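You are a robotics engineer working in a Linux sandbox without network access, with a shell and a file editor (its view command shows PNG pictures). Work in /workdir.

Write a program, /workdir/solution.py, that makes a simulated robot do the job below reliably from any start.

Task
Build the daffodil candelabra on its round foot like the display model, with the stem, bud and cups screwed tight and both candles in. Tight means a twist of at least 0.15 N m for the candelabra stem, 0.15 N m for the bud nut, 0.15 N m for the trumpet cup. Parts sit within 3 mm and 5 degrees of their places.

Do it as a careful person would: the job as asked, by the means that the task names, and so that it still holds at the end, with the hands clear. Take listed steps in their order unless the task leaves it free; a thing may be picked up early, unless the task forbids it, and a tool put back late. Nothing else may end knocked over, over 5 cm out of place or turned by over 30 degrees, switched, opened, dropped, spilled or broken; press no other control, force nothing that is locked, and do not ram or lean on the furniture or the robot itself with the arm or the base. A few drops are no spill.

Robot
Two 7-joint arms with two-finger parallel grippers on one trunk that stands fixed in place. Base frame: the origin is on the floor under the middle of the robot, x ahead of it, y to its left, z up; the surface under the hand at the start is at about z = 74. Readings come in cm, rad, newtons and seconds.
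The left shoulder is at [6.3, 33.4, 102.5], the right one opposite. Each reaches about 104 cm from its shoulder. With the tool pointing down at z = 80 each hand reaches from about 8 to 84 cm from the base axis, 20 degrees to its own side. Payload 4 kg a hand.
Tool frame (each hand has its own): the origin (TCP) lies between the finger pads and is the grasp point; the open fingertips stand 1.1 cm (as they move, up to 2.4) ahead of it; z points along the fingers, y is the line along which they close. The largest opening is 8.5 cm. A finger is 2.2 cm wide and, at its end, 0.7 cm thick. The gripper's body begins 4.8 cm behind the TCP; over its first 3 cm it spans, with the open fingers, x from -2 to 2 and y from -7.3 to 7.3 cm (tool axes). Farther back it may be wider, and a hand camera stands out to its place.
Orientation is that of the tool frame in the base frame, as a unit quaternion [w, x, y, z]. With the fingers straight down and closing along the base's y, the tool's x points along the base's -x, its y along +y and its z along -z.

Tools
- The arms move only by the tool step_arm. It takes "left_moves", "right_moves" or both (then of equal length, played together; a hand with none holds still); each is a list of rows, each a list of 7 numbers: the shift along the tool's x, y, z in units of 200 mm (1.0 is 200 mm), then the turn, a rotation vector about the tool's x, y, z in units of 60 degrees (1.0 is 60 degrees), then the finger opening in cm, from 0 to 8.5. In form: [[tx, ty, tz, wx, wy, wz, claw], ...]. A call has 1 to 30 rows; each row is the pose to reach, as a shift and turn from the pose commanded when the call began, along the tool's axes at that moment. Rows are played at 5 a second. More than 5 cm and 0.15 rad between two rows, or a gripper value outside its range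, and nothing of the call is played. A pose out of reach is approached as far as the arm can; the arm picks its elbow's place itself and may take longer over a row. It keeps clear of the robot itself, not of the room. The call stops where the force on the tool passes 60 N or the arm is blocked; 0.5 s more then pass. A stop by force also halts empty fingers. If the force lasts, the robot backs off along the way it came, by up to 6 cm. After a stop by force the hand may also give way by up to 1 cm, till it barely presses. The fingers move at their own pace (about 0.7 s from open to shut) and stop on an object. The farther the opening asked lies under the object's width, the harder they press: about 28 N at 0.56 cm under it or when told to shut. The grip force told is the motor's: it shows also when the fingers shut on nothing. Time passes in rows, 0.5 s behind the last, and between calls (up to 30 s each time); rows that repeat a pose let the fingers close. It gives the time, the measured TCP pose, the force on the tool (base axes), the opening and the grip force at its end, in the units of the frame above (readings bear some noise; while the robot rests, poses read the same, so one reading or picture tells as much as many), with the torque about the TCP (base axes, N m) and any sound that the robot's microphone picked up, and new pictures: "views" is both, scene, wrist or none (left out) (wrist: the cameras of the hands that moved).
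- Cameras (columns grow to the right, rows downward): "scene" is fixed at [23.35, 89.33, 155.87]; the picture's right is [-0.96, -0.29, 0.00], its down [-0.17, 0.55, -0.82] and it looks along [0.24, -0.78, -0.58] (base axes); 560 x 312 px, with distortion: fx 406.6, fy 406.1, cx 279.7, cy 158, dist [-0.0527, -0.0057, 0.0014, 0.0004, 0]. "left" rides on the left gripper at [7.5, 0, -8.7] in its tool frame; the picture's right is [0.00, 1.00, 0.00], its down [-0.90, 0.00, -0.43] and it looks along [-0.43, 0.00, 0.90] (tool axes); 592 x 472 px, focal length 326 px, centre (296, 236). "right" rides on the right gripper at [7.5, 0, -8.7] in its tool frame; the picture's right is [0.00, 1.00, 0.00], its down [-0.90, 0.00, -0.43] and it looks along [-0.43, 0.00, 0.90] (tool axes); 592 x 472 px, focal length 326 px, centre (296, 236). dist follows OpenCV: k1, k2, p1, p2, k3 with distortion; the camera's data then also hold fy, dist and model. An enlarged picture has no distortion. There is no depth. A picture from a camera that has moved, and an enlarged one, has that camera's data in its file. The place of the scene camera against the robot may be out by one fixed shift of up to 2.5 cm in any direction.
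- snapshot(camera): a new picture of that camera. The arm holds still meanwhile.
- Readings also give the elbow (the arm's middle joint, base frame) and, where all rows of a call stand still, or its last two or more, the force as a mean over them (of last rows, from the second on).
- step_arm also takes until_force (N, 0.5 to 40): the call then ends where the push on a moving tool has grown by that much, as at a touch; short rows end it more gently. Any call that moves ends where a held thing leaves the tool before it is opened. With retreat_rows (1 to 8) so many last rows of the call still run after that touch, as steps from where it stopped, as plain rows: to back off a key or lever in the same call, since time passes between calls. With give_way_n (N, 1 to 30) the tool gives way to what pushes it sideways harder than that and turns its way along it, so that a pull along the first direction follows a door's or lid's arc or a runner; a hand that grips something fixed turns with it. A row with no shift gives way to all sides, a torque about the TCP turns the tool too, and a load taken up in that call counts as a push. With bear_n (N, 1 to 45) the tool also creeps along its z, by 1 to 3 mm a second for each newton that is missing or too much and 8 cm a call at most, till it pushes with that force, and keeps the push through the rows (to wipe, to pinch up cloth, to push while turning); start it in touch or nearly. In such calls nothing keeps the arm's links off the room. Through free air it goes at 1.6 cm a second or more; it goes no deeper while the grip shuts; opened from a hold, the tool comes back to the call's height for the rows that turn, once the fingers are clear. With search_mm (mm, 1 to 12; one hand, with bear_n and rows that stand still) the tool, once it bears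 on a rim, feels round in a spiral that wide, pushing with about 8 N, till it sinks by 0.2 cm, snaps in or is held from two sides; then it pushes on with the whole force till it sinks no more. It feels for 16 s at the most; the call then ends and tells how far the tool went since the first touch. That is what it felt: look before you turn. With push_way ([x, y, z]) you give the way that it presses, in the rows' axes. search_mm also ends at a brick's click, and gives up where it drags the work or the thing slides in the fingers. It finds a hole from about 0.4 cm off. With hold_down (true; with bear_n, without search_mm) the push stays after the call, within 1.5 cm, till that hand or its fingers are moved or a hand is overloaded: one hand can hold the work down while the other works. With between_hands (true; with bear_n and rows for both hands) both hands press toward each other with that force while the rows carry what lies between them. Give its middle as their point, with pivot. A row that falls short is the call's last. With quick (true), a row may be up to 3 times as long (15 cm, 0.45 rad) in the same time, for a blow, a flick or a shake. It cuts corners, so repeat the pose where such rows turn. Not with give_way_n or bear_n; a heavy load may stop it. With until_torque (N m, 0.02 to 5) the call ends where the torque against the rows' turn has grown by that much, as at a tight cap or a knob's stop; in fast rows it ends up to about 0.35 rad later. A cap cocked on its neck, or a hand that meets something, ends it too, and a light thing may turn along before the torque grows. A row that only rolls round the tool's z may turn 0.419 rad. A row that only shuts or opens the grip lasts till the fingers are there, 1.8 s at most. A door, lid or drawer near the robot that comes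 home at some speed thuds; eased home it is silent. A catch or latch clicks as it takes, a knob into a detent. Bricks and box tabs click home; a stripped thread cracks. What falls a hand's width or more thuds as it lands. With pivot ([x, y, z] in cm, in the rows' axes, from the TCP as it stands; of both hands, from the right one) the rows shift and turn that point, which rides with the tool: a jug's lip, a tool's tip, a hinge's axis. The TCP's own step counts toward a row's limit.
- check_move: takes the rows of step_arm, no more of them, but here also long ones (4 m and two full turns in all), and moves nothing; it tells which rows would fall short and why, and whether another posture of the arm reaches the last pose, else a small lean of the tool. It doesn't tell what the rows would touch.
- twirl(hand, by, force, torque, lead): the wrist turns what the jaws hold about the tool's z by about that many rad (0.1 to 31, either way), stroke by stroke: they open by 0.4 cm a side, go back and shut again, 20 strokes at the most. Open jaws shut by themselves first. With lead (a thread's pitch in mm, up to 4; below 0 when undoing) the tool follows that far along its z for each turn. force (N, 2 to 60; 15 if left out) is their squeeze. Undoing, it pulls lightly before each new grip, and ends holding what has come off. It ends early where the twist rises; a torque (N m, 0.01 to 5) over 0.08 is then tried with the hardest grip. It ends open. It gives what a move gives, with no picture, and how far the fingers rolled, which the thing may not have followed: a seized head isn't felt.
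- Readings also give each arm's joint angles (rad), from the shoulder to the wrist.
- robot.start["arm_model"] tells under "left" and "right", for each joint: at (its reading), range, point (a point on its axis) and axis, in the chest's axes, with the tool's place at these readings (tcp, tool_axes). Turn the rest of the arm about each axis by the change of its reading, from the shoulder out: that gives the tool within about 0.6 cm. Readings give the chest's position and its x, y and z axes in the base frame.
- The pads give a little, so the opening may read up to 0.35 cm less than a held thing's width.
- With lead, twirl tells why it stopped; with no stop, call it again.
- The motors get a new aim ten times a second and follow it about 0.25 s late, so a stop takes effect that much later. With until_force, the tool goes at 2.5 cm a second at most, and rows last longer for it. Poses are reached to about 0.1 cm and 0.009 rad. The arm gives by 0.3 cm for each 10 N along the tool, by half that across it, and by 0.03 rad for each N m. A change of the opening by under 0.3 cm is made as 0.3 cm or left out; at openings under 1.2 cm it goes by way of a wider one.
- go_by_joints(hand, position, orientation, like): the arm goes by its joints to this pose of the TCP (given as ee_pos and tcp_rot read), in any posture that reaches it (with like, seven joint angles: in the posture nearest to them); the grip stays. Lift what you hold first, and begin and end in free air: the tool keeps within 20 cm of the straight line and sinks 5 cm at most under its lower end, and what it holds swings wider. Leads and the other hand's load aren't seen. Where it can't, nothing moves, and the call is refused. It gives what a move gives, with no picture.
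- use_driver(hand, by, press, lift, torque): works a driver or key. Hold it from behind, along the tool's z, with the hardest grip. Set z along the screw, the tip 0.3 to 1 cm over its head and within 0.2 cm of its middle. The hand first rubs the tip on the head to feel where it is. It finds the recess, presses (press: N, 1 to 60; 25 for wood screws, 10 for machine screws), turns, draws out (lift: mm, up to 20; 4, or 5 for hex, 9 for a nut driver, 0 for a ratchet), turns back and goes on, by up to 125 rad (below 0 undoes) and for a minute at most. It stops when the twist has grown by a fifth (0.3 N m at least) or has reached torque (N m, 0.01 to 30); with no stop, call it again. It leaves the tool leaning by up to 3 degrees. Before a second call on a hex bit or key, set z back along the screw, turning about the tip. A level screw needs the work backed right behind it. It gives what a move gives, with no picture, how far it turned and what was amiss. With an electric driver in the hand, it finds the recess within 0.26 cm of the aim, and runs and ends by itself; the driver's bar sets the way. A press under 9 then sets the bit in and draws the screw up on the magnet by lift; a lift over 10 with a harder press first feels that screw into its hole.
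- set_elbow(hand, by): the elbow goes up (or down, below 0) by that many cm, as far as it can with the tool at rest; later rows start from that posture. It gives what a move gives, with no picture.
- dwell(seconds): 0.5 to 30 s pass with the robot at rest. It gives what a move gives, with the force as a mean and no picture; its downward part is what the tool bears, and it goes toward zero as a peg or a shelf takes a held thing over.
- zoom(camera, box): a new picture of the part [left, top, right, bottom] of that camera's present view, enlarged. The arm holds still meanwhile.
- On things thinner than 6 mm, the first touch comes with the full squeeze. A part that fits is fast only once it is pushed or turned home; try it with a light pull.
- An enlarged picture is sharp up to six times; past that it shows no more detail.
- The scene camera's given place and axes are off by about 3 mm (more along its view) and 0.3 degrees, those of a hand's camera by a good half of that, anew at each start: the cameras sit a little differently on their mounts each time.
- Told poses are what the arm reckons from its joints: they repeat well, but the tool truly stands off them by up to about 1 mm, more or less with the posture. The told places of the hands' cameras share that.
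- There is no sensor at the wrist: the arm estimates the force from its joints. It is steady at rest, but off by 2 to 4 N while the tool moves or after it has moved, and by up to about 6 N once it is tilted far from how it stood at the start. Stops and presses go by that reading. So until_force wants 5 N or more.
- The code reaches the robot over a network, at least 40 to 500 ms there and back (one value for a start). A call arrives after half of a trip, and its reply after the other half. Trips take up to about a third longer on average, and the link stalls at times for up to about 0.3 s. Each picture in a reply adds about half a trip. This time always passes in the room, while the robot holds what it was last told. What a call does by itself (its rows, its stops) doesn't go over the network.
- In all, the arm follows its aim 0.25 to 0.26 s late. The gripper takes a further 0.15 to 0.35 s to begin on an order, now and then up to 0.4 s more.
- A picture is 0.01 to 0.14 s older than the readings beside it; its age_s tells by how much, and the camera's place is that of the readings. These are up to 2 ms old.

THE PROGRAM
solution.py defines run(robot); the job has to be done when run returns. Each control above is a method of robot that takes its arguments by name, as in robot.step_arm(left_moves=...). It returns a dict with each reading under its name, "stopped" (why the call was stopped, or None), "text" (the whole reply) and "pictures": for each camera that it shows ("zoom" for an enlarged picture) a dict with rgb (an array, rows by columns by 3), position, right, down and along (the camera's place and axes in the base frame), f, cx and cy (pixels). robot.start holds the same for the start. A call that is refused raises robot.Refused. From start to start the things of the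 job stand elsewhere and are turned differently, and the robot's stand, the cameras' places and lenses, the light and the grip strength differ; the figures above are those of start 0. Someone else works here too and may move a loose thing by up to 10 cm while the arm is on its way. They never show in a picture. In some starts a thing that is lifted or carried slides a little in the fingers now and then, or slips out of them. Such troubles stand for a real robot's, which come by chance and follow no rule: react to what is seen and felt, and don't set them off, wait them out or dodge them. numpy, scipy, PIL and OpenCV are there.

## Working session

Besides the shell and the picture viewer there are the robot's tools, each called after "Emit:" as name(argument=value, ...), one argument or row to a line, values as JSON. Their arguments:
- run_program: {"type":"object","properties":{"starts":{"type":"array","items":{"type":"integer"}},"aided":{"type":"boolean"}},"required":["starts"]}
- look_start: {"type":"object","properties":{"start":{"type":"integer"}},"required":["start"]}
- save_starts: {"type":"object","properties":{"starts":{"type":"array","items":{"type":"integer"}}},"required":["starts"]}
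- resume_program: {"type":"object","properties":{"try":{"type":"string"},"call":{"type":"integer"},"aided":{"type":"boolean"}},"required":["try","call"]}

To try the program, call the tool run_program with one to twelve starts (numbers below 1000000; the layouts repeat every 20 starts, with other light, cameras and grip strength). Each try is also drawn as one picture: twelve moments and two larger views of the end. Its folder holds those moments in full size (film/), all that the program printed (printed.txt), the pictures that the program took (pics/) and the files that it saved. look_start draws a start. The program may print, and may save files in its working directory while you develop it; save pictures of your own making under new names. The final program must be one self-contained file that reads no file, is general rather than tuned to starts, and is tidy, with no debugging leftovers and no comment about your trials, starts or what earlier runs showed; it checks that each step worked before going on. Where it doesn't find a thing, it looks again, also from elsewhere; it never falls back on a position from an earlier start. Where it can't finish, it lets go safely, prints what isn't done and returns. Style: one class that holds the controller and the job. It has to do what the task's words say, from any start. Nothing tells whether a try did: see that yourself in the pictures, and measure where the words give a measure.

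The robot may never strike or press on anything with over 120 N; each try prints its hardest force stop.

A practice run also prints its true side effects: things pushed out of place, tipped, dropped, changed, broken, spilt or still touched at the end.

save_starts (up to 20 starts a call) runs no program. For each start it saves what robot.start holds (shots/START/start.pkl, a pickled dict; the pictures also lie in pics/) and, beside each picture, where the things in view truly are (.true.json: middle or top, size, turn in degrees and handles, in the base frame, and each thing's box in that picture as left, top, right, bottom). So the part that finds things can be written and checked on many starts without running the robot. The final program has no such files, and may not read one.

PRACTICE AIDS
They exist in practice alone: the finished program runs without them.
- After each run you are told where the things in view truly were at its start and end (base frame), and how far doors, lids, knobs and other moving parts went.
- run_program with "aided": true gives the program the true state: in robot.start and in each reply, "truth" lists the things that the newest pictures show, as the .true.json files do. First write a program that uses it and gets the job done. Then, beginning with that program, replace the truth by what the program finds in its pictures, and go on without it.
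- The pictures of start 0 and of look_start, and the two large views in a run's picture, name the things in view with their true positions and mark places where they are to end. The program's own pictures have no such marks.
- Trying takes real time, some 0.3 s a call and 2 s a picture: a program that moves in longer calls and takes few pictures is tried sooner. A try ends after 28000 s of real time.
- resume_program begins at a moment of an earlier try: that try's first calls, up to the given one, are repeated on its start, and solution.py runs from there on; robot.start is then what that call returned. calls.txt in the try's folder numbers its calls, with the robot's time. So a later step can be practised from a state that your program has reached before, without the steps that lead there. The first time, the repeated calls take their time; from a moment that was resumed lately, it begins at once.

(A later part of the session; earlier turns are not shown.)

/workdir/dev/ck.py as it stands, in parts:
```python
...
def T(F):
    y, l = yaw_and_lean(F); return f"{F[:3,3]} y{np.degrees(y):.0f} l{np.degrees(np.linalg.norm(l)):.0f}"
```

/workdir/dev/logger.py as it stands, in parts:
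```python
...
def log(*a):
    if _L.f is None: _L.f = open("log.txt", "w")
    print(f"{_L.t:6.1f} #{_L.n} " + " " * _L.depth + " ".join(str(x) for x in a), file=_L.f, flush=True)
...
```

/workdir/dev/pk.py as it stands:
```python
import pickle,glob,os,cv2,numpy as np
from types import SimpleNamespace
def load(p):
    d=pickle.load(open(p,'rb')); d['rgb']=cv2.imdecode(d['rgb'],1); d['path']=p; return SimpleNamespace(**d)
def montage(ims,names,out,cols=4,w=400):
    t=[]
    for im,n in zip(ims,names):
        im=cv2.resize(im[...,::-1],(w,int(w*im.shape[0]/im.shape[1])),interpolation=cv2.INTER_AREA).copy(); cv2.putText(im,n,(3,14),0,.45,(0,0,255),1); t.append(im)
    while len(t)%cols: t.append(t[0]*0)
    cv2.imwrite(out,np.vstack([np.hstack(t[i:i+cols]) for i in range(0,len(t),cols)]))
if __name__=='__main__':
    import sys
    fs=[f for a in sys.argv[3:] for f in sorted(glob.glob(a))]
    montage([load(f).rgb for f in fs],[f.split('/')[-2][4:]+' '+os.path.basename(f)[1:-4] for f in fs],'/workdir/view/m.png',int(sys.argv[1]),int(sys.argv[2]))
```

```bash
cd /workdir && cat > dev/lg.sh <<'E'
# usage: lg.sh run [from] [to]  -- condensed log
grep -vE "travel |best_fit|  fit sup|plan_fetch|spot ->|find .* v[0-9]+$|measure_load [a-z]+ ?[12]? v|\(checkpoint|stud_point" runs/$1/log.txt | awk -v a=${2:-0} -v b=${3:-99999} '$1>=a && $1<=b' | sed -E "s/ cpu[0-9.]+$//; s/; the commanded pose is now the measured one//; s/, 'push_way': \[[^]]*\]//; s/  +/ /g" | cut -c1-${W:-210}
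E
bash dev/lg.sh 012_start1 285 1200 | grep -vE "match -> foot|measure_load" | head -150
```

```text
 290.6 #144 step right {'until_torque': 0.4} [47.7 5.96 86.96] y-172 l0 F [1.9, -1.5, 1.1] tz -0.04 w 2.25 stopped in row 16 (left hand): the held thing left the tool 
 294.7 #147 step right {} [47.67 5.97 87. ] y-148 l0 F [0.1, -1.8, 3.1] tz 0.14 w 3.23 stopped in row 2 (left hand): the held thing left the tool 
 294.7 #147 guarded_stroke RAISED RuntimeError('the right arm was stopped')
 294.7 #147 screw RAISED RuntimeError('the right arm was stopped')
 294.7 #147 draw_back 
 316.3 #161 height_on_seat -> -0.013834734857937292 [47.47 5.8 77.91] y-45 t0.0 ERR[-0.13 0. 0.11] true [47.6, 5.8, 83.2] y-165.0 t0
 316.3 #161 screw stem v35
 324.0 #164 step right {'until_force': 10} [47.46 5.85 87.04] y-87 l0 F [-1.1, -0.3, 1.9] tz 0.16 w 3.93 
 324.0 #164 hold_foot left [50.58 9.5 76.96] y50 l62 | right [47.47 5.8 87.11] y-87 l0 sweep 90
 335.7 #168 step left {'bear_n': 25, 'hold_down': True} [50.75 9.48 76.88] y49 l63 F [-0.1, 2.4, 24.0] tz 0.03 w 4.96 
 335.7 #168 hold_foot -> [ 0.17 -0.02 -0.08]
 341.6 #172 centre_on -> [ 0. -0.02 -0.03] ERR[-0.12 -0.02 0.08] true [47.6, 5.8, 83.2] y-165.0 t0
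 349.6 #176 step right {'until_torque': 0.4} [47.64 5.89 87.08] y-176 l0 F [-1.9, -2.8, 2.9] tz 0.27 w 2.25 
 353.3 #178 guarded_stroke -> 90 twist 0.32
 360.9 #180 step right {'until_torque': 0.4} [47.57 5.88 87.09] y-160 l0 F [0.8, 1.6, 2.0] tz -0.06 w 2.25 stopped in row 14 (right hand): the torque grew by the amount asked 
 365.7 #183 guarded_stroke -> 78 twist 0.40
 372.1 #185 step right {'until_torque': 0.4} [47.62 5.84 87.07] y-177 l0 F [-1.2, -1.9, 1.2] tz 0.35 w 2.25 
 375.8 #187 guarded_stroke -> 89 twist 0.30
 380.2 #189 step right {'until_torque': 0.4} [47.51 5.9 87.07] y-125 l0 F [-1.2, 0.4, 0.6] tz -0.16 w 2.16 stopped in row 8 (right hand): the torque grew by the amount asked 
 384.3 #192 guarded_stroke -> 42 twist 0.40
 386.9 #194 step right {'until_torque': 0.4} [47.37 5.89 87.09] y-91 l0 F [-0.6, 1.7, 1.0] tz -0.13 w 2.25 stopped in row 2 (right hand): the torque grew by the amount asked 
 390.6 #197 guarded_stroke -> 8 twist 0.40
 405.2 #204 screw -> True turned 1387
 411.8 #211 height_on_seat -> 0.032515988241712535 [47.36 5.69 77.91] y-47 t0.0 ERR[-0.14 -0.01 0.11] true [47.5, 5.7, 83.2] y-170.0 t0
 411.8 #211 install =========== arm
 411.8 #211 height_on_seat -> None [50.71 29.5 77.59] y72 t1.2 ERR[-0.01 0.1 -0.16] true [50.7, 29.4, 78.6] y-108.0 t0
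 422.3 #219 match -> arm [50.54 29.52 77.64] y72 t0.3 ERR[-0.15 0.12 -0.11] true [50.7, 29.4, 78.6] y-108.0 t0
 422.3 #219 pick arm v41
 430.5 #223 step left {'until_force': 10} [50.63 29.45 79.99] y-108 l0 F [1.8, 0.3, 0.9] tz 0.07 w 4.33 
 434.0 #225 pick -> w 2.48 grip 33.6
 434.0 #225 insert arm v42
 453.5 #239 step left {'until_force': 6} [47.51 5.81 88.48] y145 l1 F [1.8, 1.1, 1.2] tz 0.2 w 2.48 
 453.5 #239 release [47.55 5.83 86.15] y-35 t0.5 off [ 0.03 0.02 -0.01]
 462.4 #248 height_on_seat -> -0.04133847511306499 [47.51 5.79 86.25] y-35 t0.0 ERR[0.01 0.09 0. ] true [47.5, 5.7, 87.1] y145.0 t0
 462.4 #248 install =========== bud
 462.4 #248 height_on_seat -> None [ 52.75 -23.82 75.9 ] y-2 t108.2 ERR[-0.11 0.08 0.04] true [52.8, -25.9, 75.2] y-64.0 t106
 474.6 #256 match -> bud [ 52.79 -23.83 75.84] y-4 t105.1 ERR[-0.14 0.04 0.1 ] true [52.8, -25.9, 75.2] y-64.0 t106
 474.6 #256 pick bud v50
 483.7 #260 step right {'until_force': 10} [ 52.51 -27.18 76.64] y-94 l60 F [1.1, -1.5, 2.3] tz 0.17 w 4.41 
 487.9 #262 pick -> w 2.6 grip 33.4
 487.9 #262 set_down bud v51
 499.8 #268 step right {'until_force': 6} [ 49.3 -20.84 77.12] y146 l46 F [-0.4, 0.4, 3.8] tz 0.05 w 2.6 stopped in row 10 (right hand): the force on the tool changed by as much as was asked; the commanded pose
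 501.5 #269 step right {'until_force': 6} [ 49.31 -20.84 77.12] y146 l46 F [-0.3, 0.3, 3.9] tz -0.03 w 2.6 stopped in row 3 (right hand): the force on the tool changed by as much as was asked; the commanded pos
 501.5 #269 release [ 48.01 -19.98 74.13] y-124 t0.0 off [0.01 0.02 0.13]
 504.5 #271 height_on_seat -> None [ 48. -20. 74.] y-124 t0.0 ERR[-0.1 0. -2. ] true [48.1, -20.0, 78.1] y-43.0 t1
 512.5 #278 match -> bud [ 47.93 -19.98 74.12] y-126 t0.1 ERR[-0.07 0.02 0.12] true [48.0, -20.0, 76.1] y-43.0 t0
 512.5 #278 pick bud v54
 519.2 #282 step right {'until_force': 10} [ 47.97 -19.95 77.51] y-156 l0 F [0.0, 0.5, 2.2] tz 0.14 w 4.43 
 522.6 #284 pick -> w 2.6 grip 33.9
 522.6 #284 insert bud v55
 538.8 #298 step right {'until_force': 6} [47.37 5.71 91.92] y-137 l1 F [0.1, 1.8, 1.9] tz 0.07 w 2.6 stopped in row 7 (right hand): the force on the tool changed by as much as was asked; the commanded pose now
 538.8 #298 release [47.44 5.76 88.63] y-107 t0.3 off [0.06 0.04 0.13]
 548.4 #307 height_on_seat -> 0.6843427336786618 [47.38 5.7 88.58] y-107 t0.0 ERR[-0.12 -0. 0.18] true [47.5, 5.7, 90.5] y-24.0 t0
 548.4 #307 screw bud v61
 555.5 #310 step right {'until_force': 10} [47.37 5.71 91.91] y-56 l0 F [-0.8, 1.7, 1.6] tz 0.07 w 4.2 
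 555.5 #310 hold_foot left [49.8 9.88 76.95] y60 l62 | right [47.38 5.7 91.96] y-57 l0 sweep 150
 566.8 #314 step left {'bear_n': 25, 'hold_down': True} [50.01 9.92 76.82] y60 l62 F [0.0, 2.2, 23.7] tz 0.23 w 5.21 
 566.8 #314 hold_foot -> [ 0.21 0.04 -0.13]
 574.7 #318 centre_on -> [ 0.04 -0.01 -0.05] ERR[-0.07 -0.01 0.13] true [47.5, 5.7, 90.5] y-24.0 t0
 577.9 #320 step right {} [47.4 5.78 91.95] y-56 l0 F [-1.2, 0.8, 2.3] tz 0.1 w 4.2 stopped in row 1 (left hand): the held thing left the tool 
 577.9 #320 screw RAISED RuntimeError('the right arm was stopped')
 577.9 #320 draw_back 
 580.6 #322 step left {} [50.9 11.87 76.79] y60 l62 F [0.0, -0.3, 0.7] tz 0.05 w 5.56 stopped in row 3 (left hand): the held thing left the tool 
 598.9 #334 height_on_seat -> 0.7362226869240658 [47.38 5.73 88.56] y-107 t0.0 ERR[-0.12 0.03 0.16] true [47.5, 5.7, 90.5] y-24.0 t0
 598.9 #334 screw bud v65
 605.1 #337 step right {'until_force': 10} [47.37 5.69 91.95] y-56 l0 F [0.0, 1.8, 1.9] tz 0.13 w 4.16 
 605.1 #337 hold_foot left [49.79 9.91 76.87] y60 l62 | right [47.38 5.73 91.94] y-57 l0 sweep 150
 616.4 #341 step left {'bear_n': 25, 'hold_down': True} [50.04 9.91 76.86] y60 l63 F [1.1, 2.5, 23.4] tz 0.0 w 4.96 
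 616.4 #341 hold_foot -> [ 0.25 0.01 -0.01]
 622.4 #345 centre_on -> [ 0.03 -0.04 -0.04] ERR[-0.09 -0.01 0.12] true [47.5, 5.7, 90.5] y-24.0 t0
 716.9 #366 step right {'until_torque': 0.4} [47.73 5.71 91.24] y154 l0 F [-0.7, -2.5, 1.4] tz 0.02 w 2.52 
 721.5 #368 guarded_stroke -> 150 twist 0.00
 728.4 #370 step right {'until_torque': 0.4} [47.49 5.88 91.25] y-127 l0 F [1.2, 1.4, 0.8] tz -0.13 w 2.6 stopped in row 14 (right hand): the torque grew by the amount asked 
 733.2 #373 guarded_stroke -> 75 twist 0.40
 736.1 #375 step right {'until_torque': 0.4} [47.33 5.64 91.24] y-68 l0 F [0.2, 0.0, 2.0] tz -0.17 w 2.6 stopped in row 3 (right hand): the torque grew by the amount asked 
 739.7 #378 guarded_stroke -> 15 twist 0.40
 743.0 #381 step left {} [50.69 11.77 78.62] y60 l62 F [-0.6, -1.3, 0.6] tz 0.07 w 5.08 stopped in row 3 (left hand): the held thing left the tool 
 743.0 #381 screw RAISED RuntimeError('the left arm was stopped')
 743.0 #381 draw_back 
 763.7 #395 height_on_seat -> -0.034453530675222055 [47.39 5.6 87.84] y-108 t0.0 ERR[-0.11 0. 0.14] true [47.5, 5.6, 89.8] y-45.0 t0
 763.7 #395 screw bud v69
 770.1 #398 step right {'until_force': 10} [47.44 5.64 91.23] y-57 l0 F [-1.5, 1.6, 1.7] tz 0.06 w 4.24 
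 770.1 #398 hold_foot left [50.5 9.3 76.89] y50 l62 | right [47.39 5.6 91.22] y-57 l0 sweep 150
 781.5 #402 step left {'bear_n': 25, 'hold_down': True} [50.73 9.3 76.87] y50 l63 F [1.0, 2.6, 26.7] tz -0.2 w 4.77 
 781.5 #402 hold_foot -> [ 0.24 -0. -0.02]
 788.3 #406 centre_on -> [ 0.01 -0.01 -0.08] ERR[-0.1 -0.01 0.06] true [47.5, 5.6, 89.8] y-45.0 t0
 802.5 #410 step right {'until_torque': 0.4} [47.45 5.57 91.06] y154 l0 F [-2.3, 0.1, -0.1] tz 0.14 w 2.6 stopped in row 27 (left hand): the held thing left the tool 
 809.3 #413 guarded_stroke -> 155 twist 0.40
 813.6 #416 step right {'until_torque': 0.4} [47.29 5.38 91.26] y-60 l1 F [0.5, 0.3, 1.0] tz -0.03 w 2.6 stopped in row 2 (right hand): the torque grew by the amount asked 
 814.9 #417 step right {} [47.23 5.46 91.25] y-65 l1 F [-0.7, 0.1, 1.1] tz 0.49 w 2.6 stopped in row 2 (left hand): the held thing left the tool 
 814.9 #417 guarded_stroke RAISED RuntimeError('the right arm was stopped')
 814.9 #417 screw RAISED RuntimeError('the right arm was stopped')
 814.9 #417 draw_back 
 818.0 #419 step left {} [51.91 11.01 76.64] y50 l62 F [0.6, -1.6, 1.4] tz -0.14 w 5.48 stopped in row 3 (left hand): the held thing left the tool 
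 836.7 #431 height_on_seat -> -0.02530536365406988 [47.17 5.51 87.84] y-114 t0.0 ERR[-0.13 0.01 0.14] true [47.3, 5.5, 89.8] y-54.0 t0
 836.7 #431 screw bud v73
 845.6 #434 step right {'until_force': 10} [47.15 5.47 91.18] y-57 l0 F [-1.2, 0.9, 2.5] tz 0.11 w 4.24 
 845.6 #434 hold_foot left [50.28 9.21 76.89] y50 l62 | right [47.17 5.51 91.22] y-57 l0 sweep 150
 856.5 #438 step left {'bear_n': 25, 'hold_down': True} [50.4 9.25 76.82] y50 l63 F [-1.5, 0.8, 25.1] tz 0.09 w 5.08 
 856.5 #438 hold_foot -> [ 0.13 0.04 -0.07]
 863.3 #442 centre_on -> [ 0.02 -0.02 -0.12] ERR[-0.11 -0. 0.03] true [47.3, 5.5, 89.8] y-54.0 t0
 868.8 #445 step right {'until_torque': 0.4} [47.13 5.54 91.1 ] y-69 l0 F [-0.1, 2.5, 1.0] tz -0.1 w 2.6 stopped in row 3 (right hand): the torque grew by the amount asked 
 872.5 #448 guarded_stroke -> 17 twist 0.40
 884.0 #450 step right {'until_torque': 0.4} [47.25 5.55 91.03] y154 l0 F [0.4, -1.3, 1.9] tz 0.54 w 2.6 
 889.6 #452 guarded_stroke -> 150 twist 0.56
 892.3 #454 step right {'until_torque': 0.4} [47.13 5.33 91.18] y-61 l0 F [-0.2, 1.9, 2.0] tz -0.2 w 2.6 stopped in row 2 (right hand): the torque grew by the amount asked 
 895.9 #457 guarded_stroke -> 8 twist 0.40
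 909.8 #464 screw -> True turned 2521
 916.1 #471 height_on_seat -> -0.03930325036422744 [47.06 5.44 87.85] y-118 t0.0 ERR[-0.14 0.04 0.15] true [47.2, 5.4, 89.8] y-62.0 t0
 916.1 #471 install =========== petals 1
 916.1 #471 height_on_seat -> None [ 31.24 -20.38 76.64] y31 t1.5 ERR[-0.15 0.03 0.04] true [31.4, -20.4, 77.0] y-89.0 t0
 931.6 #479 match -> petals 1 [ 31.45 -20.34 76.57] y31 t0.1 ERR[ 0.05 0.06 -0.03] true [31.4, -20.4, 77.0] y-89.0 t0
 931.6 #479 pick petals 1 v79
 937.8 #483 step left {'until_force': 10} [ 31.48 -20.35 78.21] y91 l0 F [0.6, -0.1, -0.7] tz 0.04 w 7.25 
 941.8 #485 pick -> w 5.35 grip 33.9
 941.8 #485 insert petals 1 v80
 960.7 #499 step left {'until_force': 6} [52.45 -0.55 89.88] y129 l0 F [0.5, 0.0, 1.9] tz -0.02 w 5.35 
 960.7 #499 release [52.45 -0.55 88.19] y70 t0.1 off [-0.01 0.01 -0.03]
 969.0 #508 height_on_seat -> None [53.42 0.08 88.45] y81 t0.6 ERR[1.02 0.78 0.15] true [52.4, -0.7, 88.7] y-50.0 t0
 976.1 #514 match -> petals 1 [52.44 -0.59 88.22] y10 t0.4 ERR[ 0.04 0.11 -0.08] true [52.4, -0.7, 88.7] y-50.0 t0
 990.9 #520 match -> petals 1 [52.43 -0.56 88.22] y10 t0.2 ERR[ 0.03 0.14 -0.08] true [52.4, -0.7, 88.7] y-50.0 t0
 990.9 #520 pick petals 1 v90
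1006.7 #524 step left {'until_force': 10} [52.46 -0.53 89.78] y-170 l0 F [0.9, 0.1, 1.0] tz 0.2 w 7.2 
1010.6 #526 pick -> w 5.35 grip 33.4
1010.6 #526 insert petals 1 v91
1028.7 #540 step left {'until_force': 6} [42.1 11.61 89.92] y130 l1 F [-0.4, 0.5, 1.3] tz 0.0 w 5.35 stopped in row 16 (left hand): the force on the tool changed by as much as was asked; the commanded pose now 
1028.7 #540 release [42.08 11.65 88.27] y-49 t0.3 off [-0.02 0.01 0.02]
1037.2 #549 height_on_seat -> None [52.1 11.63 88.38] y-126 t0.3 ERR[10. 0.13 0.08] true [42.1, 11.5, 88.7] y-109.0 t0
1045.1 #555 match -> petals 1 None 
1131.0 #599 match -> petals 1 None 
1131.0 #599 find RAISED LookupError('the petals 1 is nowhere to be seen')
1131.0 #599 install RAISED LookupError('the petals 1 is nowhere to be seen')
1131.0 #599 let_go v113
1140.2 #601 END cpu 160.417582464
```

```bash
cd /workdir && awk '$1>=960 && $1<=1050' runs/012_start1/log.txt | cut -c1-200 | grep -E "match|best_fit|height|stud" | head -40; echo; W=170 bash dev/lg.sh 012_start11 | grep -E "RAISED|height_on_seat|guarded|screw ->|centre_on|====|check_move|None" | head -90
```

```text
 963.7 #501  height_on_seat petals 1 v84 (checkpoint 501)
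 969.0 #508     best_fit -> foot sup 0.51 of 1 cpu0.3
 969.0 #508     best_fit -> foot sup 0.51 of 2 cpu0.6
 969.0 #508    match -> foot [47.25  5.5  73.98] y-14 t0.0 ERR[0.05 0.1  0.03] true [47.2, 5.4, 76.3] y72.0 t0 cpu1.8
 969.0 #508   best_fit -> petals 1 sup 0.06 of 1 cpu0.1
 969.0 #508   stud_point -> [53.29  0.22 88.39] vs seat [ 0.01 -0.02  0.01] cpu0.1
 969.0 #508  height_on_seat -> None [53.42  0.08 88.45] y81 t0.6 ERR[1.02 0.78 0.15] true [52.4, -0.7, 88.7] y-50.0 t0 cpu2.1
 976.1 #514    best_fit -> petals 1 sup 0.08 of 1 cpu0.1
 976.1 #514    best_fit -> petals 1 sup 0.08 of 5 cpu0.5
 976.1 #514    best_fit -> petals 1 sup 0.59 of 5 cpu0.5
 976.1 #514   match -> petals 1 [52.44 -0.59 88.22] y10 t0.4 ERR[ 0.04  0.11 -0.08] true [52.4, -0.7, 88.7] y-50.0 t0 cpu10.1
 990.9 #520    best_fit -> petals 1 sup 0.57 of 1 cpu0.1
 990.9 #520    best_fit -> petals 1 sup 0.57 of 5 cpu0.5
 990.9 #520    best_fit -> petals 1 sup 0.57 of 5 cpu0.7
 990.9 #520   match -> petals 1 [52.43 -0.56 88.22] y10 t0.2 ERR[ 0.03  0.14 -0.08] true [52.4, -0.7, 88.7] y-50.0 t0 cpu10.3
1003.5 #523   best_fit -> petals 1 sup 0.57 of 1 cpu0.1
1015.5 #532     best_fit -> foot sup 0.53 of 1 cpu0.3
1015.5 #532     best_fit -> foot sup 0.65 of 2 cpu0.5
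1015.5 #532    match -> foot [47.19  5.56 73.88] y158 t0.2 ERR[-0.    0.15 -0.07] true [47.2, 5.4, 76.3] y72.0 t0 cpu1.4
1019.5 #535   best_fit -> foot sup 0.63 of 1 cpu0.4
1019.5 #535   stud_point -> [42.1  11.65 88.25] vs seat [ 0.13  0.03 -0.03] cpu0.1
1031.7 #542  height_on_seat petals 1 v95 (checkpoint 542)
1037.2 #549     best_fit -> foot sup 0.53 of 1 cpu0.5
1037.2 #549     best_fit -> foot sup 0.58 of 2 cpu0.9
1037.2 #549    match -> foot [47.19  5.5  74.02] y80 t0.0 ERR[-0.01  0.1   0.07] true [47.2, 5.4, 76.3] y72.0 t0 cpu2.4
1037.2 #549   best_fit -> petals 1 sup 0.06 of 1 cpu0.1
1037.2 #549   stud_point -> [52.05 11.86 88.42] vs seat [0. 0. 0.] cpu0.0
1037.2 #549  height_on_seat -> None [52.1  11.63 88.38] y-126 t0.3 ERR[10.    0.13  0.08] true [42.1, 11.5, 88.7] y-109.0 t0 cpu2.7
1045.1 #555    best_fit -> petals 1 sup 0.09 of 1 cpu0.1
1045.1 #555    best_fit -> petals 1 sup 0.08 of 5 cpu0.2
1045.1 #555    best_fit -> petals 1 sup 0.20 of 5 cpu0.3
1045.1 #555   match -> petals 1 None  cpu5.8

 14.4 #19 install =========== collar
 53.4 #27 height_on_seat -> None [67.75 6.35 73.99] y111 t0.1 ERR[-0.05 0.05 -0.01] true [67.8, 6.3, 76.1] y-69.0 t0
 75.7 #36 pick RAISED RuntimeError('it is no longer where it was')
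 78.7 #38 height_on_seat -> None [67.84 6.36 74.07] y111 t0.2 ERR[2.14 5.95 0.07] true [65.7, 0.4, 76.1] y-63.0 t0
 85.2 #45 match -> collar None 
 140.4 #88 height_on_seat -> -0.037532960941248916 [34.58 6.8 76.57] y-150 t0.0 ERR[-0.12 -0. 0.17] true [34.7, 6.8, 78.5] y30.0 t0
 140.4 #88 install =========== stem
 140.4 #88 height_on_seat -> None [53.07 27.88 75.35] y0 t0.4 ERR[-0.04 0.02 -0.05] true [53.1, 27.9, 80.8] y-76.0 t0
 182.4 #125 height_on_seat -> 0.30483060230227466 [34.67 6.84 78.14] y-44 t0.0 ERR[-0.03 0.04 -0.06] true [34.7, 6.8, 83.6] y-119.0 t0
 202.2 #136 centre_on -> [-0. 0. -0.01] ERR[-0.03 -0.06 -0.07] true [34.7, 6.9, 83.6] y-119.0 t0
 256.0 #154 guarded_stroke -> 90 twist 0.07
 264.2 #158 guarded_stroke -> 90 twist 0.03
 271.2 #164 guarded_stroke -> 22 twist 0.40
 283.6 #169 guarded_stroke -> 90 twist 0.21
 291.3 #175 guarded_stroke -> 23 twist 0.40
 298.0 #181 guarded_stroke -> 17 twist 0.40
 300.8 #183 screw RAISED RuntimeError('the right arm was stopped')
 319.8 #197 height_on_seat -> -0.14909112900265598 [34.66 7.06 77.81] y-44 t0.0 ERR[-0.04 0.06 0.01] true [34.7, 7.0, 83.2] y-135.0 t0
 341.3 #208 centre_on -> [ 0.06 0.02 -0.04] ERR[ 0.02 -0.03 -0.03] true [34.7, 7.1, 83.2] y-134.0 t0
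 351.6 #215 guarded_stroke -> 47 twist 0.40
 362.6 #219 guarded_stroke -> 90 twist 0.22
 368.4 #224 guarded_stroke -> 15 twist 0.40
 379.7 #228 guarded_stroke -> 90 twist 0.14
 392.0 #234 screw -> True turned 1472
 399.4 #241 height_on_seat -> -0.17842341900360736 [34.68 7.06 77.85] y-44 t0.0 ERR[-0.02 -0.04 0.05] true [34.7, 7.1, 83.2] y-136.0 t0
 399.4 #241 install =========== arm
 399.4 #241 height_on_seat -> None [64.19 22.99 77.66] y104 t2.1 ERR[ 0.06 0.07 -0.09] true [64.1, 22.9, 78.6] y-76.0 t0
 442.1 #276 height_on_seat -> -0.0857872357050411 [34.66 7.08 86.32] y-149 t0.0 ERR[-0.04 -0.02 0.07] true [34.7, 7.1, 87.1] y31.0 t0
 442.1 #276 install =========== bud
 442.1 #276 height_on_seat -> None [ 35.1 -15.21 75.96] y7 t108.0 ERR[-0.25 0.01 0.11] true [35.6, -17.2, 75.2] y-107.0 t106
 478.4 #298 height_on_seat -> None [48. 2. 74.] y-161 t0.0 ERR[ 0. -0.1 -1.7] true [48.0, 2.1, 77.8] y-69.0 t1
 490.3 #305 check_move left hand would fall short: row 2, 3, 4 (row 2: joint 1 at its end (1 is at the shoulder); short by 0.6 cm and 0.0 rad; another posture of the arm 
 503.2 #307 go_by_joints left None
 538.1 #339 height_on_seat -> 0.6973513750633913 [34.71 7.04 88.43] y-24 t0.0 ERR[ 0.01 -0.06 0.03] true [34.7, 7.1, 90.5] y-90.0 t0
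 561.5 #350 centre_on -> [-0.05 0.05 0.05] ERR[-0.04 -0.01 0.07] true [34.7, 7.1, 90.5] y-90.0 t0
 651.0 #371 guarded_stroke -> 150 twist 0.00
 661.3 #376 guarded_stroke -> 83 twist 0.40
 668.8 #382 guarded_stroke -> 16 twist 0.40
 671.6 #385 screw RAISED RuntimeError('the right arm was stopped')
 690.0 #399 height_on_seat -> -0.04511021884614763 [34.75 7.3 87.69] y-28 t0.0 ERR[-0.15 0. -0.01] true [34.9, 7.3, 89.8] y-112.0 t0
 711.0 #410 centre_on -> [-0. 0.03 -0.03] ERR[-0.05 0.04 -0.05] true [34.8, 7.3, 89.8] y-112.0 t0
 718.3 #417 guarded_stroke -> 6 twist 0.40
 724.5 #422 guarded_stroke -> 18 twist 0.40
 730.9 #428 guarded_stroke -> 8 twist 0.40
 732.9 #430 screw RAISED RuntimeError('the right arm was stopped')
 751.2 #444 height_on_seat -> -0.0828309798875182 [34.83 7.41 87.74] y-29 t0.0 ERR[-0.07 0.01 0.04] true [34.9, 7.4, 89.8] y-114.0 t0
 772.8 #455 centre_on -> [-0. 0.01 -0.06] ERR[-0.07 0.02 -0.02] true [34.9, 7.4, 89.8] y-114.0 t0
 780.3 #462 guarded_stroke -> 8 twist 0.40
 785.8 #467 guarded_stroke -> 7 twist 0.40
 792.0 #472 guarded_stroke -> 10 twist 0.40
 804.8 #478 screw -> True turned 2255
 809.6 #485 height_on_seat -> -0.12656740539877376 [34.84 7.45 87.82] y-30 t0.0 ERR[-0.06 0.05 0.12] true [34.9, 7.4, 89.8] y-114.0 t0
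 809.6 #485 install =========== petals 1
 809.6 #485 height_on_seat -> None [ 45.28 -19.58 76.7 ] y32 t1.3 ERR[-0.22 0.02 0.1 ] true [45.5, -19.6, 77.0] y-88.0 t0
 852.7 #522 height_on_seat -> None [38. 0.01 88.47] y113 t0.0 ERR[10.3 -3.99 0.17] true [27.7, 4.0, 88.7] y-94.0 t0
 862.6 #528 check_move left hand would fall short: row 2, 3, 4 (row 2: joint 1 at its end (1 is at the shoulder); short by 2.4 cm and 0.0 rad; another posture of the arm 
 864.9 #530 check_move left hand would fall short: row 2, 3, 4, 5 (row 2: joint 1 at its end (1 is at the shoulder); short by 1.4 cm and 0.0 rad; another posture of the a
 864.9 #530 find RAISED RuntimeError('the left arm has no way there')
 864.9 #531 check_move left hand would fall short: row 3, 4 (row 3: joint 1 at its end (1 is at the shoulder); short by 2.7 cm and 0.07 rad; another posture of the arm re
 875.4 #533 go_by_joints left None
 881.7 #539 height_on_seat -> 0.03612631956454493 [27.65 3.9 88.39] y25 t0.0 ERR[-0.05 -0.1 0.09] true [27.7, 4.0, 88.7] y-94.0 t0
 881.7 #539 install =========== cup 1
 881.7 #539 height_on_seat -> None [60.1 -8.87 73.98] y1 t2.8 ERR[-0.07 -0.02 -0.02] true [60.1, -8.8, 75.9] y94.0 t0
 927.3 #575 height_on_seat -> None [41.74 11.14 89.08] y-131 t0.0 ERR[14.14 7.14 -0.02] true [27.6, 4.0, 91.0] y136.0 t0
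 938.3 #583 match -> cup 1 None 
 975.5 #612 match -> cup 1 None 
1015.6 #637 match -> cup 1 None 
1015.6 #637 find RAISED LookupError('the cup 1 is nowhere to be seen')
1015.6 #637 install RAISED LookupError('the cup 1 is nowhere to be seen')
```

```bash
cd /workdir && python - <<'E'
import glob,pickle,os
for r in ('012_start11','012_start1'):
    last=None
    for f in sorted(glob.glob(f'runs/{r}/v*.pkl')):
        d=pickle.load(open(f,'rb')); T={t['name']:t for t in d['truth']}
        cur={k:(T[k]['centre'][:2],T[k]['yaw']) for k in('candelabra foot','leaf collar','candelabra stem','candelabra arm','bud nut') if k in T}
        if d['t']>400 and cur!=last: print(os.path.basename(f)[:22],round(d['t']),' '.join(f"{k.split()[-1][:4]} {v[0] if 'foot' in k else ''}{v[1]:.0f}" for k,v in cur.items()))
        last=cur
E
```

```text
v048_find_foot.pkl 421 foot [34.7, 7.1]-78 coll 29 stem -136 arm 30 nut -107
v049_find_foot.pkl 423 foot [34.7, 7.1]-78 coll 29 stem -136 arm 31 nut -107
v050_load_arm.pkl 425 foot [34.7, 7.1]-78 coll 29 stem -136 arm 31 nut -107
v051_load_arm.pkl 427 foot [34.7, 7.1]-78 coll 29 stem -136 arm 31 nut -107
v057_load_bud.pkl 471 foot [34.7, 7.1]-78 coll 29 stem -136 arm 31 nut -69
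v058_find_bud.pkl 490 foot [34.7, 7.1]-78 coll 29 stem -136 arm 31 nut -68
v061_find_foot.pkl 520 foot [34.7, 7.1]-78 coll 29 stem -136 arm 31 nut -91
v062_find_foot.pkl 522 foot [34.7, 7.1]-78 coll 29 stem -136 arm 31 nut -91
v063_load_bud.pkl 524 foot [34.7, 7.1]-78 coll 29 stem -136 arm 31 nut -91
v064_load_bud.pkl 526 foot [34.7, 7.1]-78 coll 29 stem -136 arm 31 nut -90
v069_find_foot.pkl 688 foot [34.9, 7.3]-80 coll 27 stem -138 arm 28 nut -112
v071_screw_bud.pkl 708 foot [34.9, 7.3]-80 coll 27 stem -138 arm 28 nut -112
v073_find_foot.pkl 749 foot [34.9, 7.4]-81 coll 26 stem -140 arm 26 nut -114
v098_find_foot.pkl 926 foot [34.9, 7.4]-81 coll 26 stem -140 arm 26 nut -114
v116_find_cup1.pkl 1014 foot [34.8, 7.3]-83 coll 24 stem -143 arm 22 nut -118
v117_find_cup1.pkl 1016 foot [34.1, 5.0]-108 coll 0 stem -168 arm -3 nut -143
v037_find_foot.pkl 409 foot [47.5, 5.7]77 coll -36 stem -170 arm -108 nut -64
v042_find_foot.pkl 438 foot [47.5, 5.7]77 coll -36 stem -170 arm 146 nut -64
v043_find_foot.pkl 440 foot [47.5, 5.7]77 coll -36 stem -170 arm 145 nut -64
v044_load_arm.pkl 443 foot [47.5, 5.7]77 coll -36 stem -170 arm 145 nut -64
v045_load_arm.pkl 445 foot [47.5, 5.7]77 coll -36 stem -170 arm 145 nut -64
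v046_find_foot.pkl 460 foot [47.5, 5.7]77 coll -36 stem -170 arm 145 nut -64
v051_load_bud.pkl 494 foot [47.5, 5.7]77 coll -36 stem -170 arm 145 nut -43
v052_find_bud.pkl 510 foot [47.5, 5.7]77 coll -36 stem -170 arm 145 nut -43
v055_find_foot.pkl 526 foot [47.5, 5.7]77 coll -36 stem -170 arm 145 nut -24
v056_find_foot.pkl 528 foot [47.5, 5.7]77 coll -36 stem -170 arm 145 nut -24
v057_load_bud.pkl 531 foot [47.5, 5.7]77 coll -36 stem -170 arm 145 nut -25
v058_load_bud.pkl 534 foot [47.5, 5.7]77 coll -36 stem -170 arm 145 nut -25
v059_find_foot.pkl 545 foot [47.5, 5.7]77 coll -36 stem -170 arm 145 nut -24
v061_screw_bud.pkl 571 foot [47.5, 5.7]77 coll -36 stem -170 arm 145 nut -24
v062_screw_bud.pkl 575 foot [47.5, 5.7]77 coll -36 stem -170 arm 144 nut -24
v067_find_foot.pkl 761 foot [47.5, 5.6]77 coll -36 stem -171 arm 142 nut -45
v071_find_foot.pkl 834 foot [47.3, 5.5]74 coll -40 stem -176 arm 136 nut -54
v075_find_foot.pkl 914 foot [47.2, 5.4]72 coll -42 stem 180 arm 130 nut -62
v111_find_petals1.pkl 1128 foot [47.2, 5.4]72 coll -42 stem 180 arm 130
v112_find_petals1.pkl 1131 foot [47.2, 5.5]74 coll -41 stem -159 arm 151
```

```bash
cd /workdir && tail -22 runs/012_start11/log.txt | cut -c1-220; tail -16 runs/012_start1/log.txt | cut -c1-200; python dev/pk.py 3 500 'runs/012_start11/v11[5-7]*' 'runs/012_start1/v11[0-2]*'
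```

```text
1002.8 #629    best_fit -> cup 1 sup 0.29 of 1 cpu0.0
1002.8 #629    best_fit -> cup 1 sup 0.27 of 1 cpu0.0
1002.8 #629    best_fit -> cup 1 sup 0.23 of 1 cpu0.0
1002.8 #629    best_fit -> cup 1 sup 0.23 of 1 cpu0.0
1002.8 #629    best_fit -> cup 1 sup 0.39 of 1 cpu0.0
1002.8 #629    best_fit -> cup 1 sup 0.28 of 1 cpu0.0
1002.8 #629    best_fit -> cup 1 sup 0.27 of 1 cpu0.0
1002.8 #629    best_fit -> cup 1 sup 0.23 of 1 cpu0.0
1002.8 #629   spot -> cup 1 [19.49 -1.23 75.29] y-145 t80.8 cpu2.5
1002.8 #629   plan_fetch -> right [17.32  1.87 77.15] y-55 l46 for_seat False cpu0.4
1002.8 #629   travel left [ 32.  42. 104.] y-151 l0
1011.0 #631   travel right [23.37 -4.2  83.87] y-115 l0
1013.7 #634   travel right [11.58  1.28 83.87] y-115 l0
1015.6 #637    best_fit -> cup 1 sup 0.05 of 1 cpu0.1
1015.6 #637    best_fit -> cup 1 sup 0.06 of 1 cpu0.1
1015.6 #637    best_fit -> cup 1 sup 0.08 of 1 cpu0.1
1015.6 #637   match -> cup 1 None  cpu0.8
1015.6 #637  find RAISED LookupError('the cup 1 is nowhere to be seen')
1015.6 #637 install RAISED LookupError('the cup 1 is nowhere to be seen')
1015.6 #637 let_go  v118
1015.6 #637  travel right [ 32. -42. 104.] y151 l0
1020.9 #639 END cpu 119.700279269
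1109.6 #591    best_fit -> petals 1 sup 0.19 of 1 cpu0.0
1109.6 #591    best_fit -> petals 1 sup 0.18 of 1 cpu0.0
1109.6 #591   spot -> petals 1 [47.06  8.78 74.06] y39 t1.2 cpu10.4
1109.6 #591   plan_fetch -> None cpu1.6
1109.6 #591   travel right [ 32. -42. 104.] y151 l0
1124.4 #593   travel left [51.95 15.81 85.62] y105 l0
1127.7 #596   travel left [39.38 12.47 85.62] y105 l0
1131.0 #599    best_fit -> petals 1 sup 0.15 of 1 cpu0.1
1131.0 #599    best_fit -> petals 1 sup 0.23 of 5 cpu0.4
1131.0 #599    best_fit -> petals 1 sup 0.25 of 5 cpu0.3
1131.0 #599   match -> petals 1 None  cpu4.8
1131.0 #599  find RAISED LookupError('the petals 1 is nowhere to be seen')
1131.0 #599 install RAISED LookupError('the petals 1 is nowhere to be seen')
1131.0 #599 let_go  v113
1131.0 #599  travel left [ 32.  42. 104.] y-151 l0
1140.2 #601 END cpu 160.417582464
```

View /workdir/view/m.png

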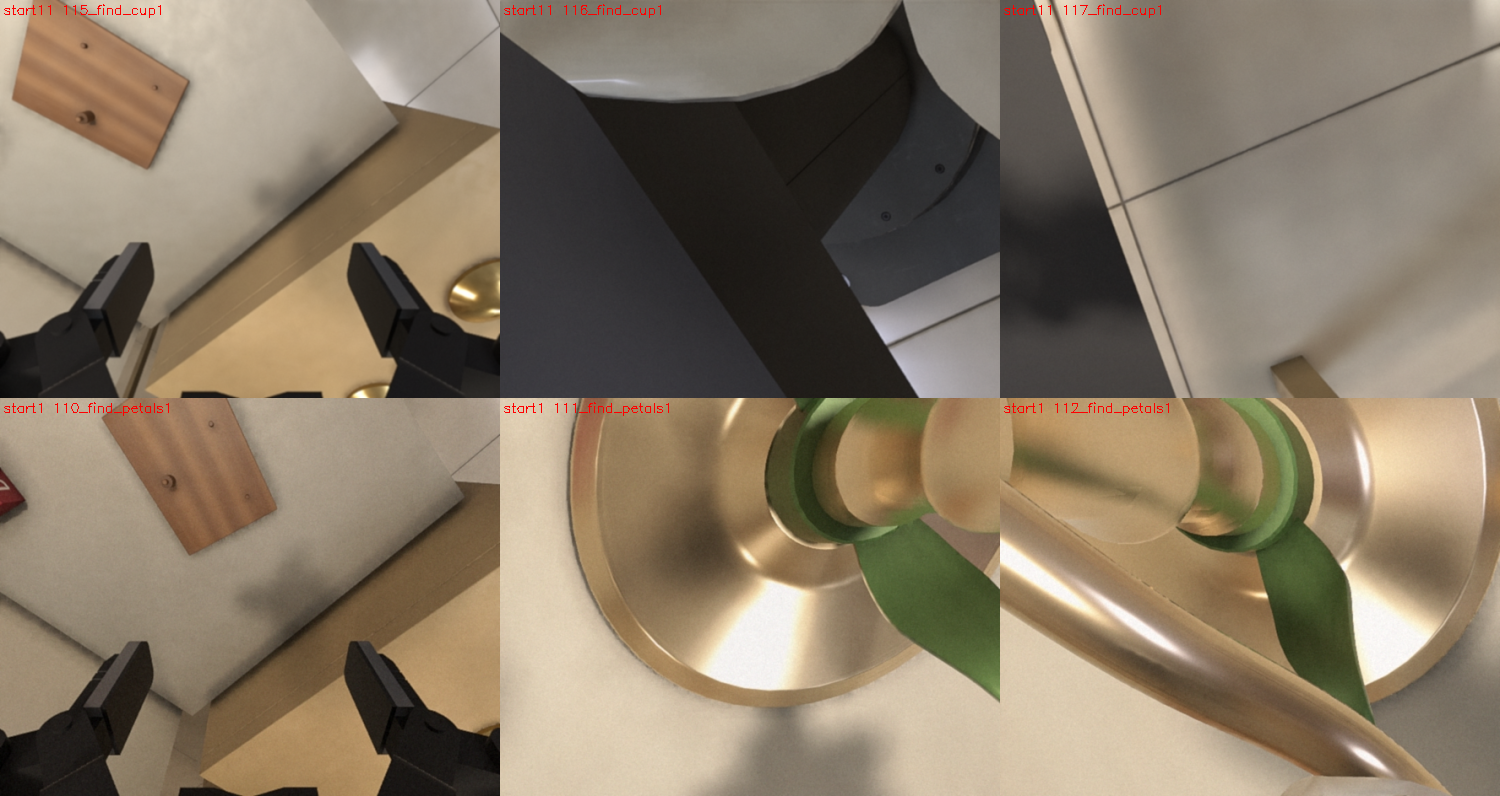

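```bash
cd /workdir && W=175 bash dev/lg.sh 012_start7 480 | grep -E "RAISED|height_on_seat -> [-0-9]|guarded|screw ->|centre_on|====|check_move|release|hold_foot [lr]|bear" | head -70; grep -E "best_fit -> foot" runs/012_start7/log.txt | awk '{printf "%s:%s/%s ", $1,$7,$9}'
```

```text
 481.6 #305 centre_on -> [ 0.03 0.01 -0.03] ERR[0.05 0.08 0.12] true [44.9, -1.8, 90.5] y-74.0 t0
 577.0 #326 guarded_stroke -> 151 twist 0.02
 586.2 #331 guarded_stroke -> 77 twist 0.40
 592.8 #337 guarded_stroke -> 9 twist 0.40
 605.5 #344 screw -> True turned 2187
 610.4 #351 height_on_seat -> -0.033863410027620944 [44.84 -1.95 87.8 ] y-166 t0.0 ERR[-0.06 0.05 0.1 ] true [44.9, -2.0, 89.8] y-95.0 t0
 610.4 #351 install =========== petals 1
 645.8 #377 release [37.27 0.39 88.45] y-17 t0.3 off [ 0.02 -0.02 0.11]
 653.1 #386 height_on_seat -> 0.005469833342658603 [37.25 0.34 88.43] y-17 t0.0 ERR[-0.05 0.04 0.13] true [37.3, 0.3, 88.7] y-136.0 t0
 653.1 #386 install =========== cup 1
 688.9 #414 release [37.3 0.36 89.14] y-16 t0.1 off [0.01 0.02 0.14]
 696.1 #423 height_on_seat -> 0.39637442922831667 [37.25 0.27 89.09] y-16 t0.0 ERR[ 0.05 -0.03 -0.01] true [37.2, 0.3, 91.0] y-16.0 t0
 711.9 #428 hold_foot left [45.78 2.82 76.74] y80 l62 | right [37.25 0.27 93.21] y-53 l0 sweep 150
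 723.0 #432 step left {'bear_n': 25, 'hold_down': True} [45.77 2.97 77.04] y80 l63 F [0.0, 5.9, 28.1] tz -0.12 w 4.37 
 728.5 #436 centre_on -> [-0.09 0.07 0.06] ERR[-0.04 0.03 0.05] true [37.2, 0.3, 91.0] y-16.0 t0
 778.9 #449 guarded_stroke -> 150 twist 0.09
 787.2 #454 guarded_stroke -> 55 twist 0.40
 795.0 #460 guarded_stroke -> 29 twist 0.40
 796.2 #461 screw RAISED RuntimeError('the left arm was stopped')
 869.3 #510 height_on_seat -> 0.1101797763123642 [37.22 0.55 88.76] y-13 t0.0 ERR[ 0.02 0.05 -0.04] true [37.2, 0.5, 90.7] y-43.0 t0
 877.2 #513 hold_foot left [46.29 2.09 77.04] y70 l50 | right [37.22 0.55 92.88] y-53 l0 sweep 150
 888.2 #517 step left {'bear_n': 25, 'hold_down': True} [46.46 2.26 77.2 ] y70 l50 F [0.6, 5.4, 24.4] tz 0.16 w 4.84 
 893.6 #521 centre_on -> [-0.02 -0.01 0.09] ERR[-0. 0.04 0.04] true [37.2, 0.5, 90.7] y-43.0 t0
 902.0 #528 guarded_stroke -> 8 twist 0.40
 910.0 #533 guarded_stroke -> 38 twist 0.40
 916.0 #538 guarded_stroke -> 6 twist 0.40
 917.8 #540 screw RAISED RuntimeError('the left arm was stopped')
 937.1 #554 height_on_seat -> 0.1257760559056038 [37.25 0.61 88.74] y12 t0.0 ERR[-0.05 0.01 -0.06] true [37.3, 0.6, 90.7] y-48.0 t0
 943.7 #557 hold_foot left [46.28 2.04 77.03] y70 l50 | right [37.25 0.61 92.87] y-53 l0 sweep 150
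 954.2 #561 step left {'bear_n': 25, 'hold_down': True} [46.56 2.14 77.2 ] y70 l50 F [2.3, 4.7, 23.4] tz -0.03 w 4.89 
 959.6 #565 centre_on -> [-0.02 0.05 0.07] ERR[-0.07 0.06 0.02] true [37.3, 0.6, 90.7] y-48.0 t0
 967.5 #572 guarded_stroke -> 5 twist 0.40
 973.0 #577 guarded_stroke -> 6 twist 0.40
 985.4 #582 guarded_stroke -> 79 twist 0.40
 987.0 #583 screw RAISED RuntimeError('the left arm was stopped')
1004.5 #597 height_on_seat -> 0.1381658923649951 [37.32 0.8 88.71] y9 t0.0 ERR[ 0.02 0. -0.09] true [37.3, 0.8, 90.7] y-50.0 t0
1012.0 #600 hold_foot left [46.28 2.04 76.99] y70 l50 | right [37.32 0.8 92.83] y-53 l0 sweep 150
1022.8 #604 step left {'bear_n': 25, 'hold_down': True} [46.42 2.09 77.25] y70 l51 F [1.1, 6.9, 26.4] tz -0.08 w 4.81 
1028.5 #608 centre_on -> [-0.02 0.03 0.14] ERR[0. 0.03 0.05] true [37.3, 0.8, 90.7] y-50.0 t0
1036.2 #615 guarded_stroke -> 6 twist 0.40
1043.2 #621 guarded_stroke -> 7 twist 0.40
1048.7 #626 guarded_stroke -> 7 twist 0.40
1060.8 #632 screw -> True turned 1297
1066.1 #639 height_on_seat -> 0.14285036454192834 [37.37 0.91 88.71] y7 t0.0 ERR[-0.03 0.01 -0.09] true [37.4, 0.9, 90.7] y-53.0 t0
1066.1 #639 install =========== petals 2
1101.9 #665 release [52.27 -5.11 88.38] y-22 t0.0 off [ 0.04 -0.04 0.01]
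1109.2 #674 height_on_seat -> 0.027683750185090616 [52.17 -5.07 88.4 ] y-22 t0.0 ERR[-0.03 0.13 0.1 ] true [52.2, -5.2, 88.7] y-142.0 t0
1109.2 #674 install =========== cup 2
1143.1 #700 release [52.25 -5.05 89.16] y-3 t0.3 off [ 0.05 -0. 0.05]
1150.7 #709 height_on_seat -> 0.34831152256440134 [52.18 -5.12 89.16] y-3 t0.0 ERR[-0.02 -0.02 0.06] true [52.2, -5.1, 91.0] y-3.0 t0
1160.1 #712 hold_foot left [46.44 2.47 76.86] y70 l62 | right [52.18 -5.12 93.28] y-69 l0 sweep 150
1171.4 #716 step left {'bear_n': 25, 'hold_down': True} [46.62 2.58 76.94] y70 l63 F [0.4, 5.1, 24.4] tz 0.21 w 4.97 
1177.0 #720 centre_on -> [0.08 0.07 0.01] ERR[0.06 0.04 0.07] true [52.2, -5.1, 91.0] y-3.0 t0
1225.4 #732 guarded_stroke -> 150 twist 0.08
1235.2 #737 guarded_stroke -> 69 twist 0.40
1243.7 #742 guarded_stroke -> 41 twist 0.40
1256.4 #748 screw -> True turned 1160
1261.8 #755 height_on_seat -> 0.021437099153047257 [52.04 -5.42 88.83] y-1 t0.0 ERR[-0.06 -0.02 0.03] true [52.1, -5.4, 90.7] y-31.0 t0
1261.8 #755 install =========== candle 1
1305.9 #781 release [37.44 1.04 90.29] y66 t0.2 off [-0. 0. 0.13]
1314.3 #790 height_on_seat -> 0.004124087434149715 [37.45 1.03 90.16] y66 t0.0 ERR[-0.05 0.03 0.06] true [37.5, 1.0, 95.1] y-16.0 t0
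1314.3 #790 install =========== candle 2
1361.1 #816 release [52.14 -5.32 90.27] y-41 t0.2 off [ 0.02 -0. 0.1 ]
1369.3 #825 height_on_seat -> 0.018432802571794582 [52.12 -5.37 90.13] y-42 t0.0 ERR[-0.08 -0.07 0.03] true [52.2, -5.3, 95.1] y-126.0 t0
1369.3 #825 install =========== candle 1
1380.7 #831 height_on_seat -> 0.017095473837500208 [37.46 1. 90.16] y68 t0.0 ERR[-0.04 0. 0.06] true [37.5, 1.0, 95.1] y-16.0 t0
1380.7 #831 install =========== candle 2
1393.3 #837 height_on_seat -> 0.02012750422306908 [52.07 -5.38 90.11] y-43 t0.0 ERR[-0.13 -0.08 0.01] true [52.2, -5.3, 95.1] y-126.0 t0
53.6:0.64/1 90.7:0.73/1 92.6:0.59/1 111.2:0.71/1 132.4:0.62/1 135.2:0.78/1 150.1:0.66/1 273.0:0.66/1 337.2:0.67/1 366.9:0.77/1 368.9:0.75/1 386.0:0.76/1 442.3:0.65/1 444.5:0.68/1 458.6:0.67/1 610.4:0.65/1 630.8:0.66/1 633.3:0.84/1 653.1:0.67/1 677.0:0.59/1 677.0:0.60/3 681.7:0.56/1 696.1:0.58/1 696.1:0.59/4 813.7:0.48/1 813.7:0.49/2 818.8:0.42/1 826.3:0.43/1 826.3:0.43/2 846.7:0.63/1 869.3:0.51/1 869.3:0.51/2 937.1:0.54/1 937.1:0.54/2 1004.5:0.53/1 1004.5:0.53/2 1066.1:0.53/1 1066.1:0.54/2 1087.5:0.62/1 1090.0:0.70/1 1109.2:0.61/1 1131.5:0.53/1 1131.5:0.53/2 1135.6:0.50/1 1150.7:0.52/1 1150.7:0.52/2 1261.8:0.55/1 1261.8:0.56/2 1288.6:0.58/1 1288.6:0.59/5 1295.4:0.62/1 1314.3:0.53/1 1314.3:0.53/4 1342.5:0.58/1 1342.5:0.59/4 1350.8:0.61/1 1369.3:0.60/1 1369.3:0.60/2 1380.7:0.59/1 1380.7:0.59/5 1393.3:0.56/1 1393.3:0.57/3 
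```

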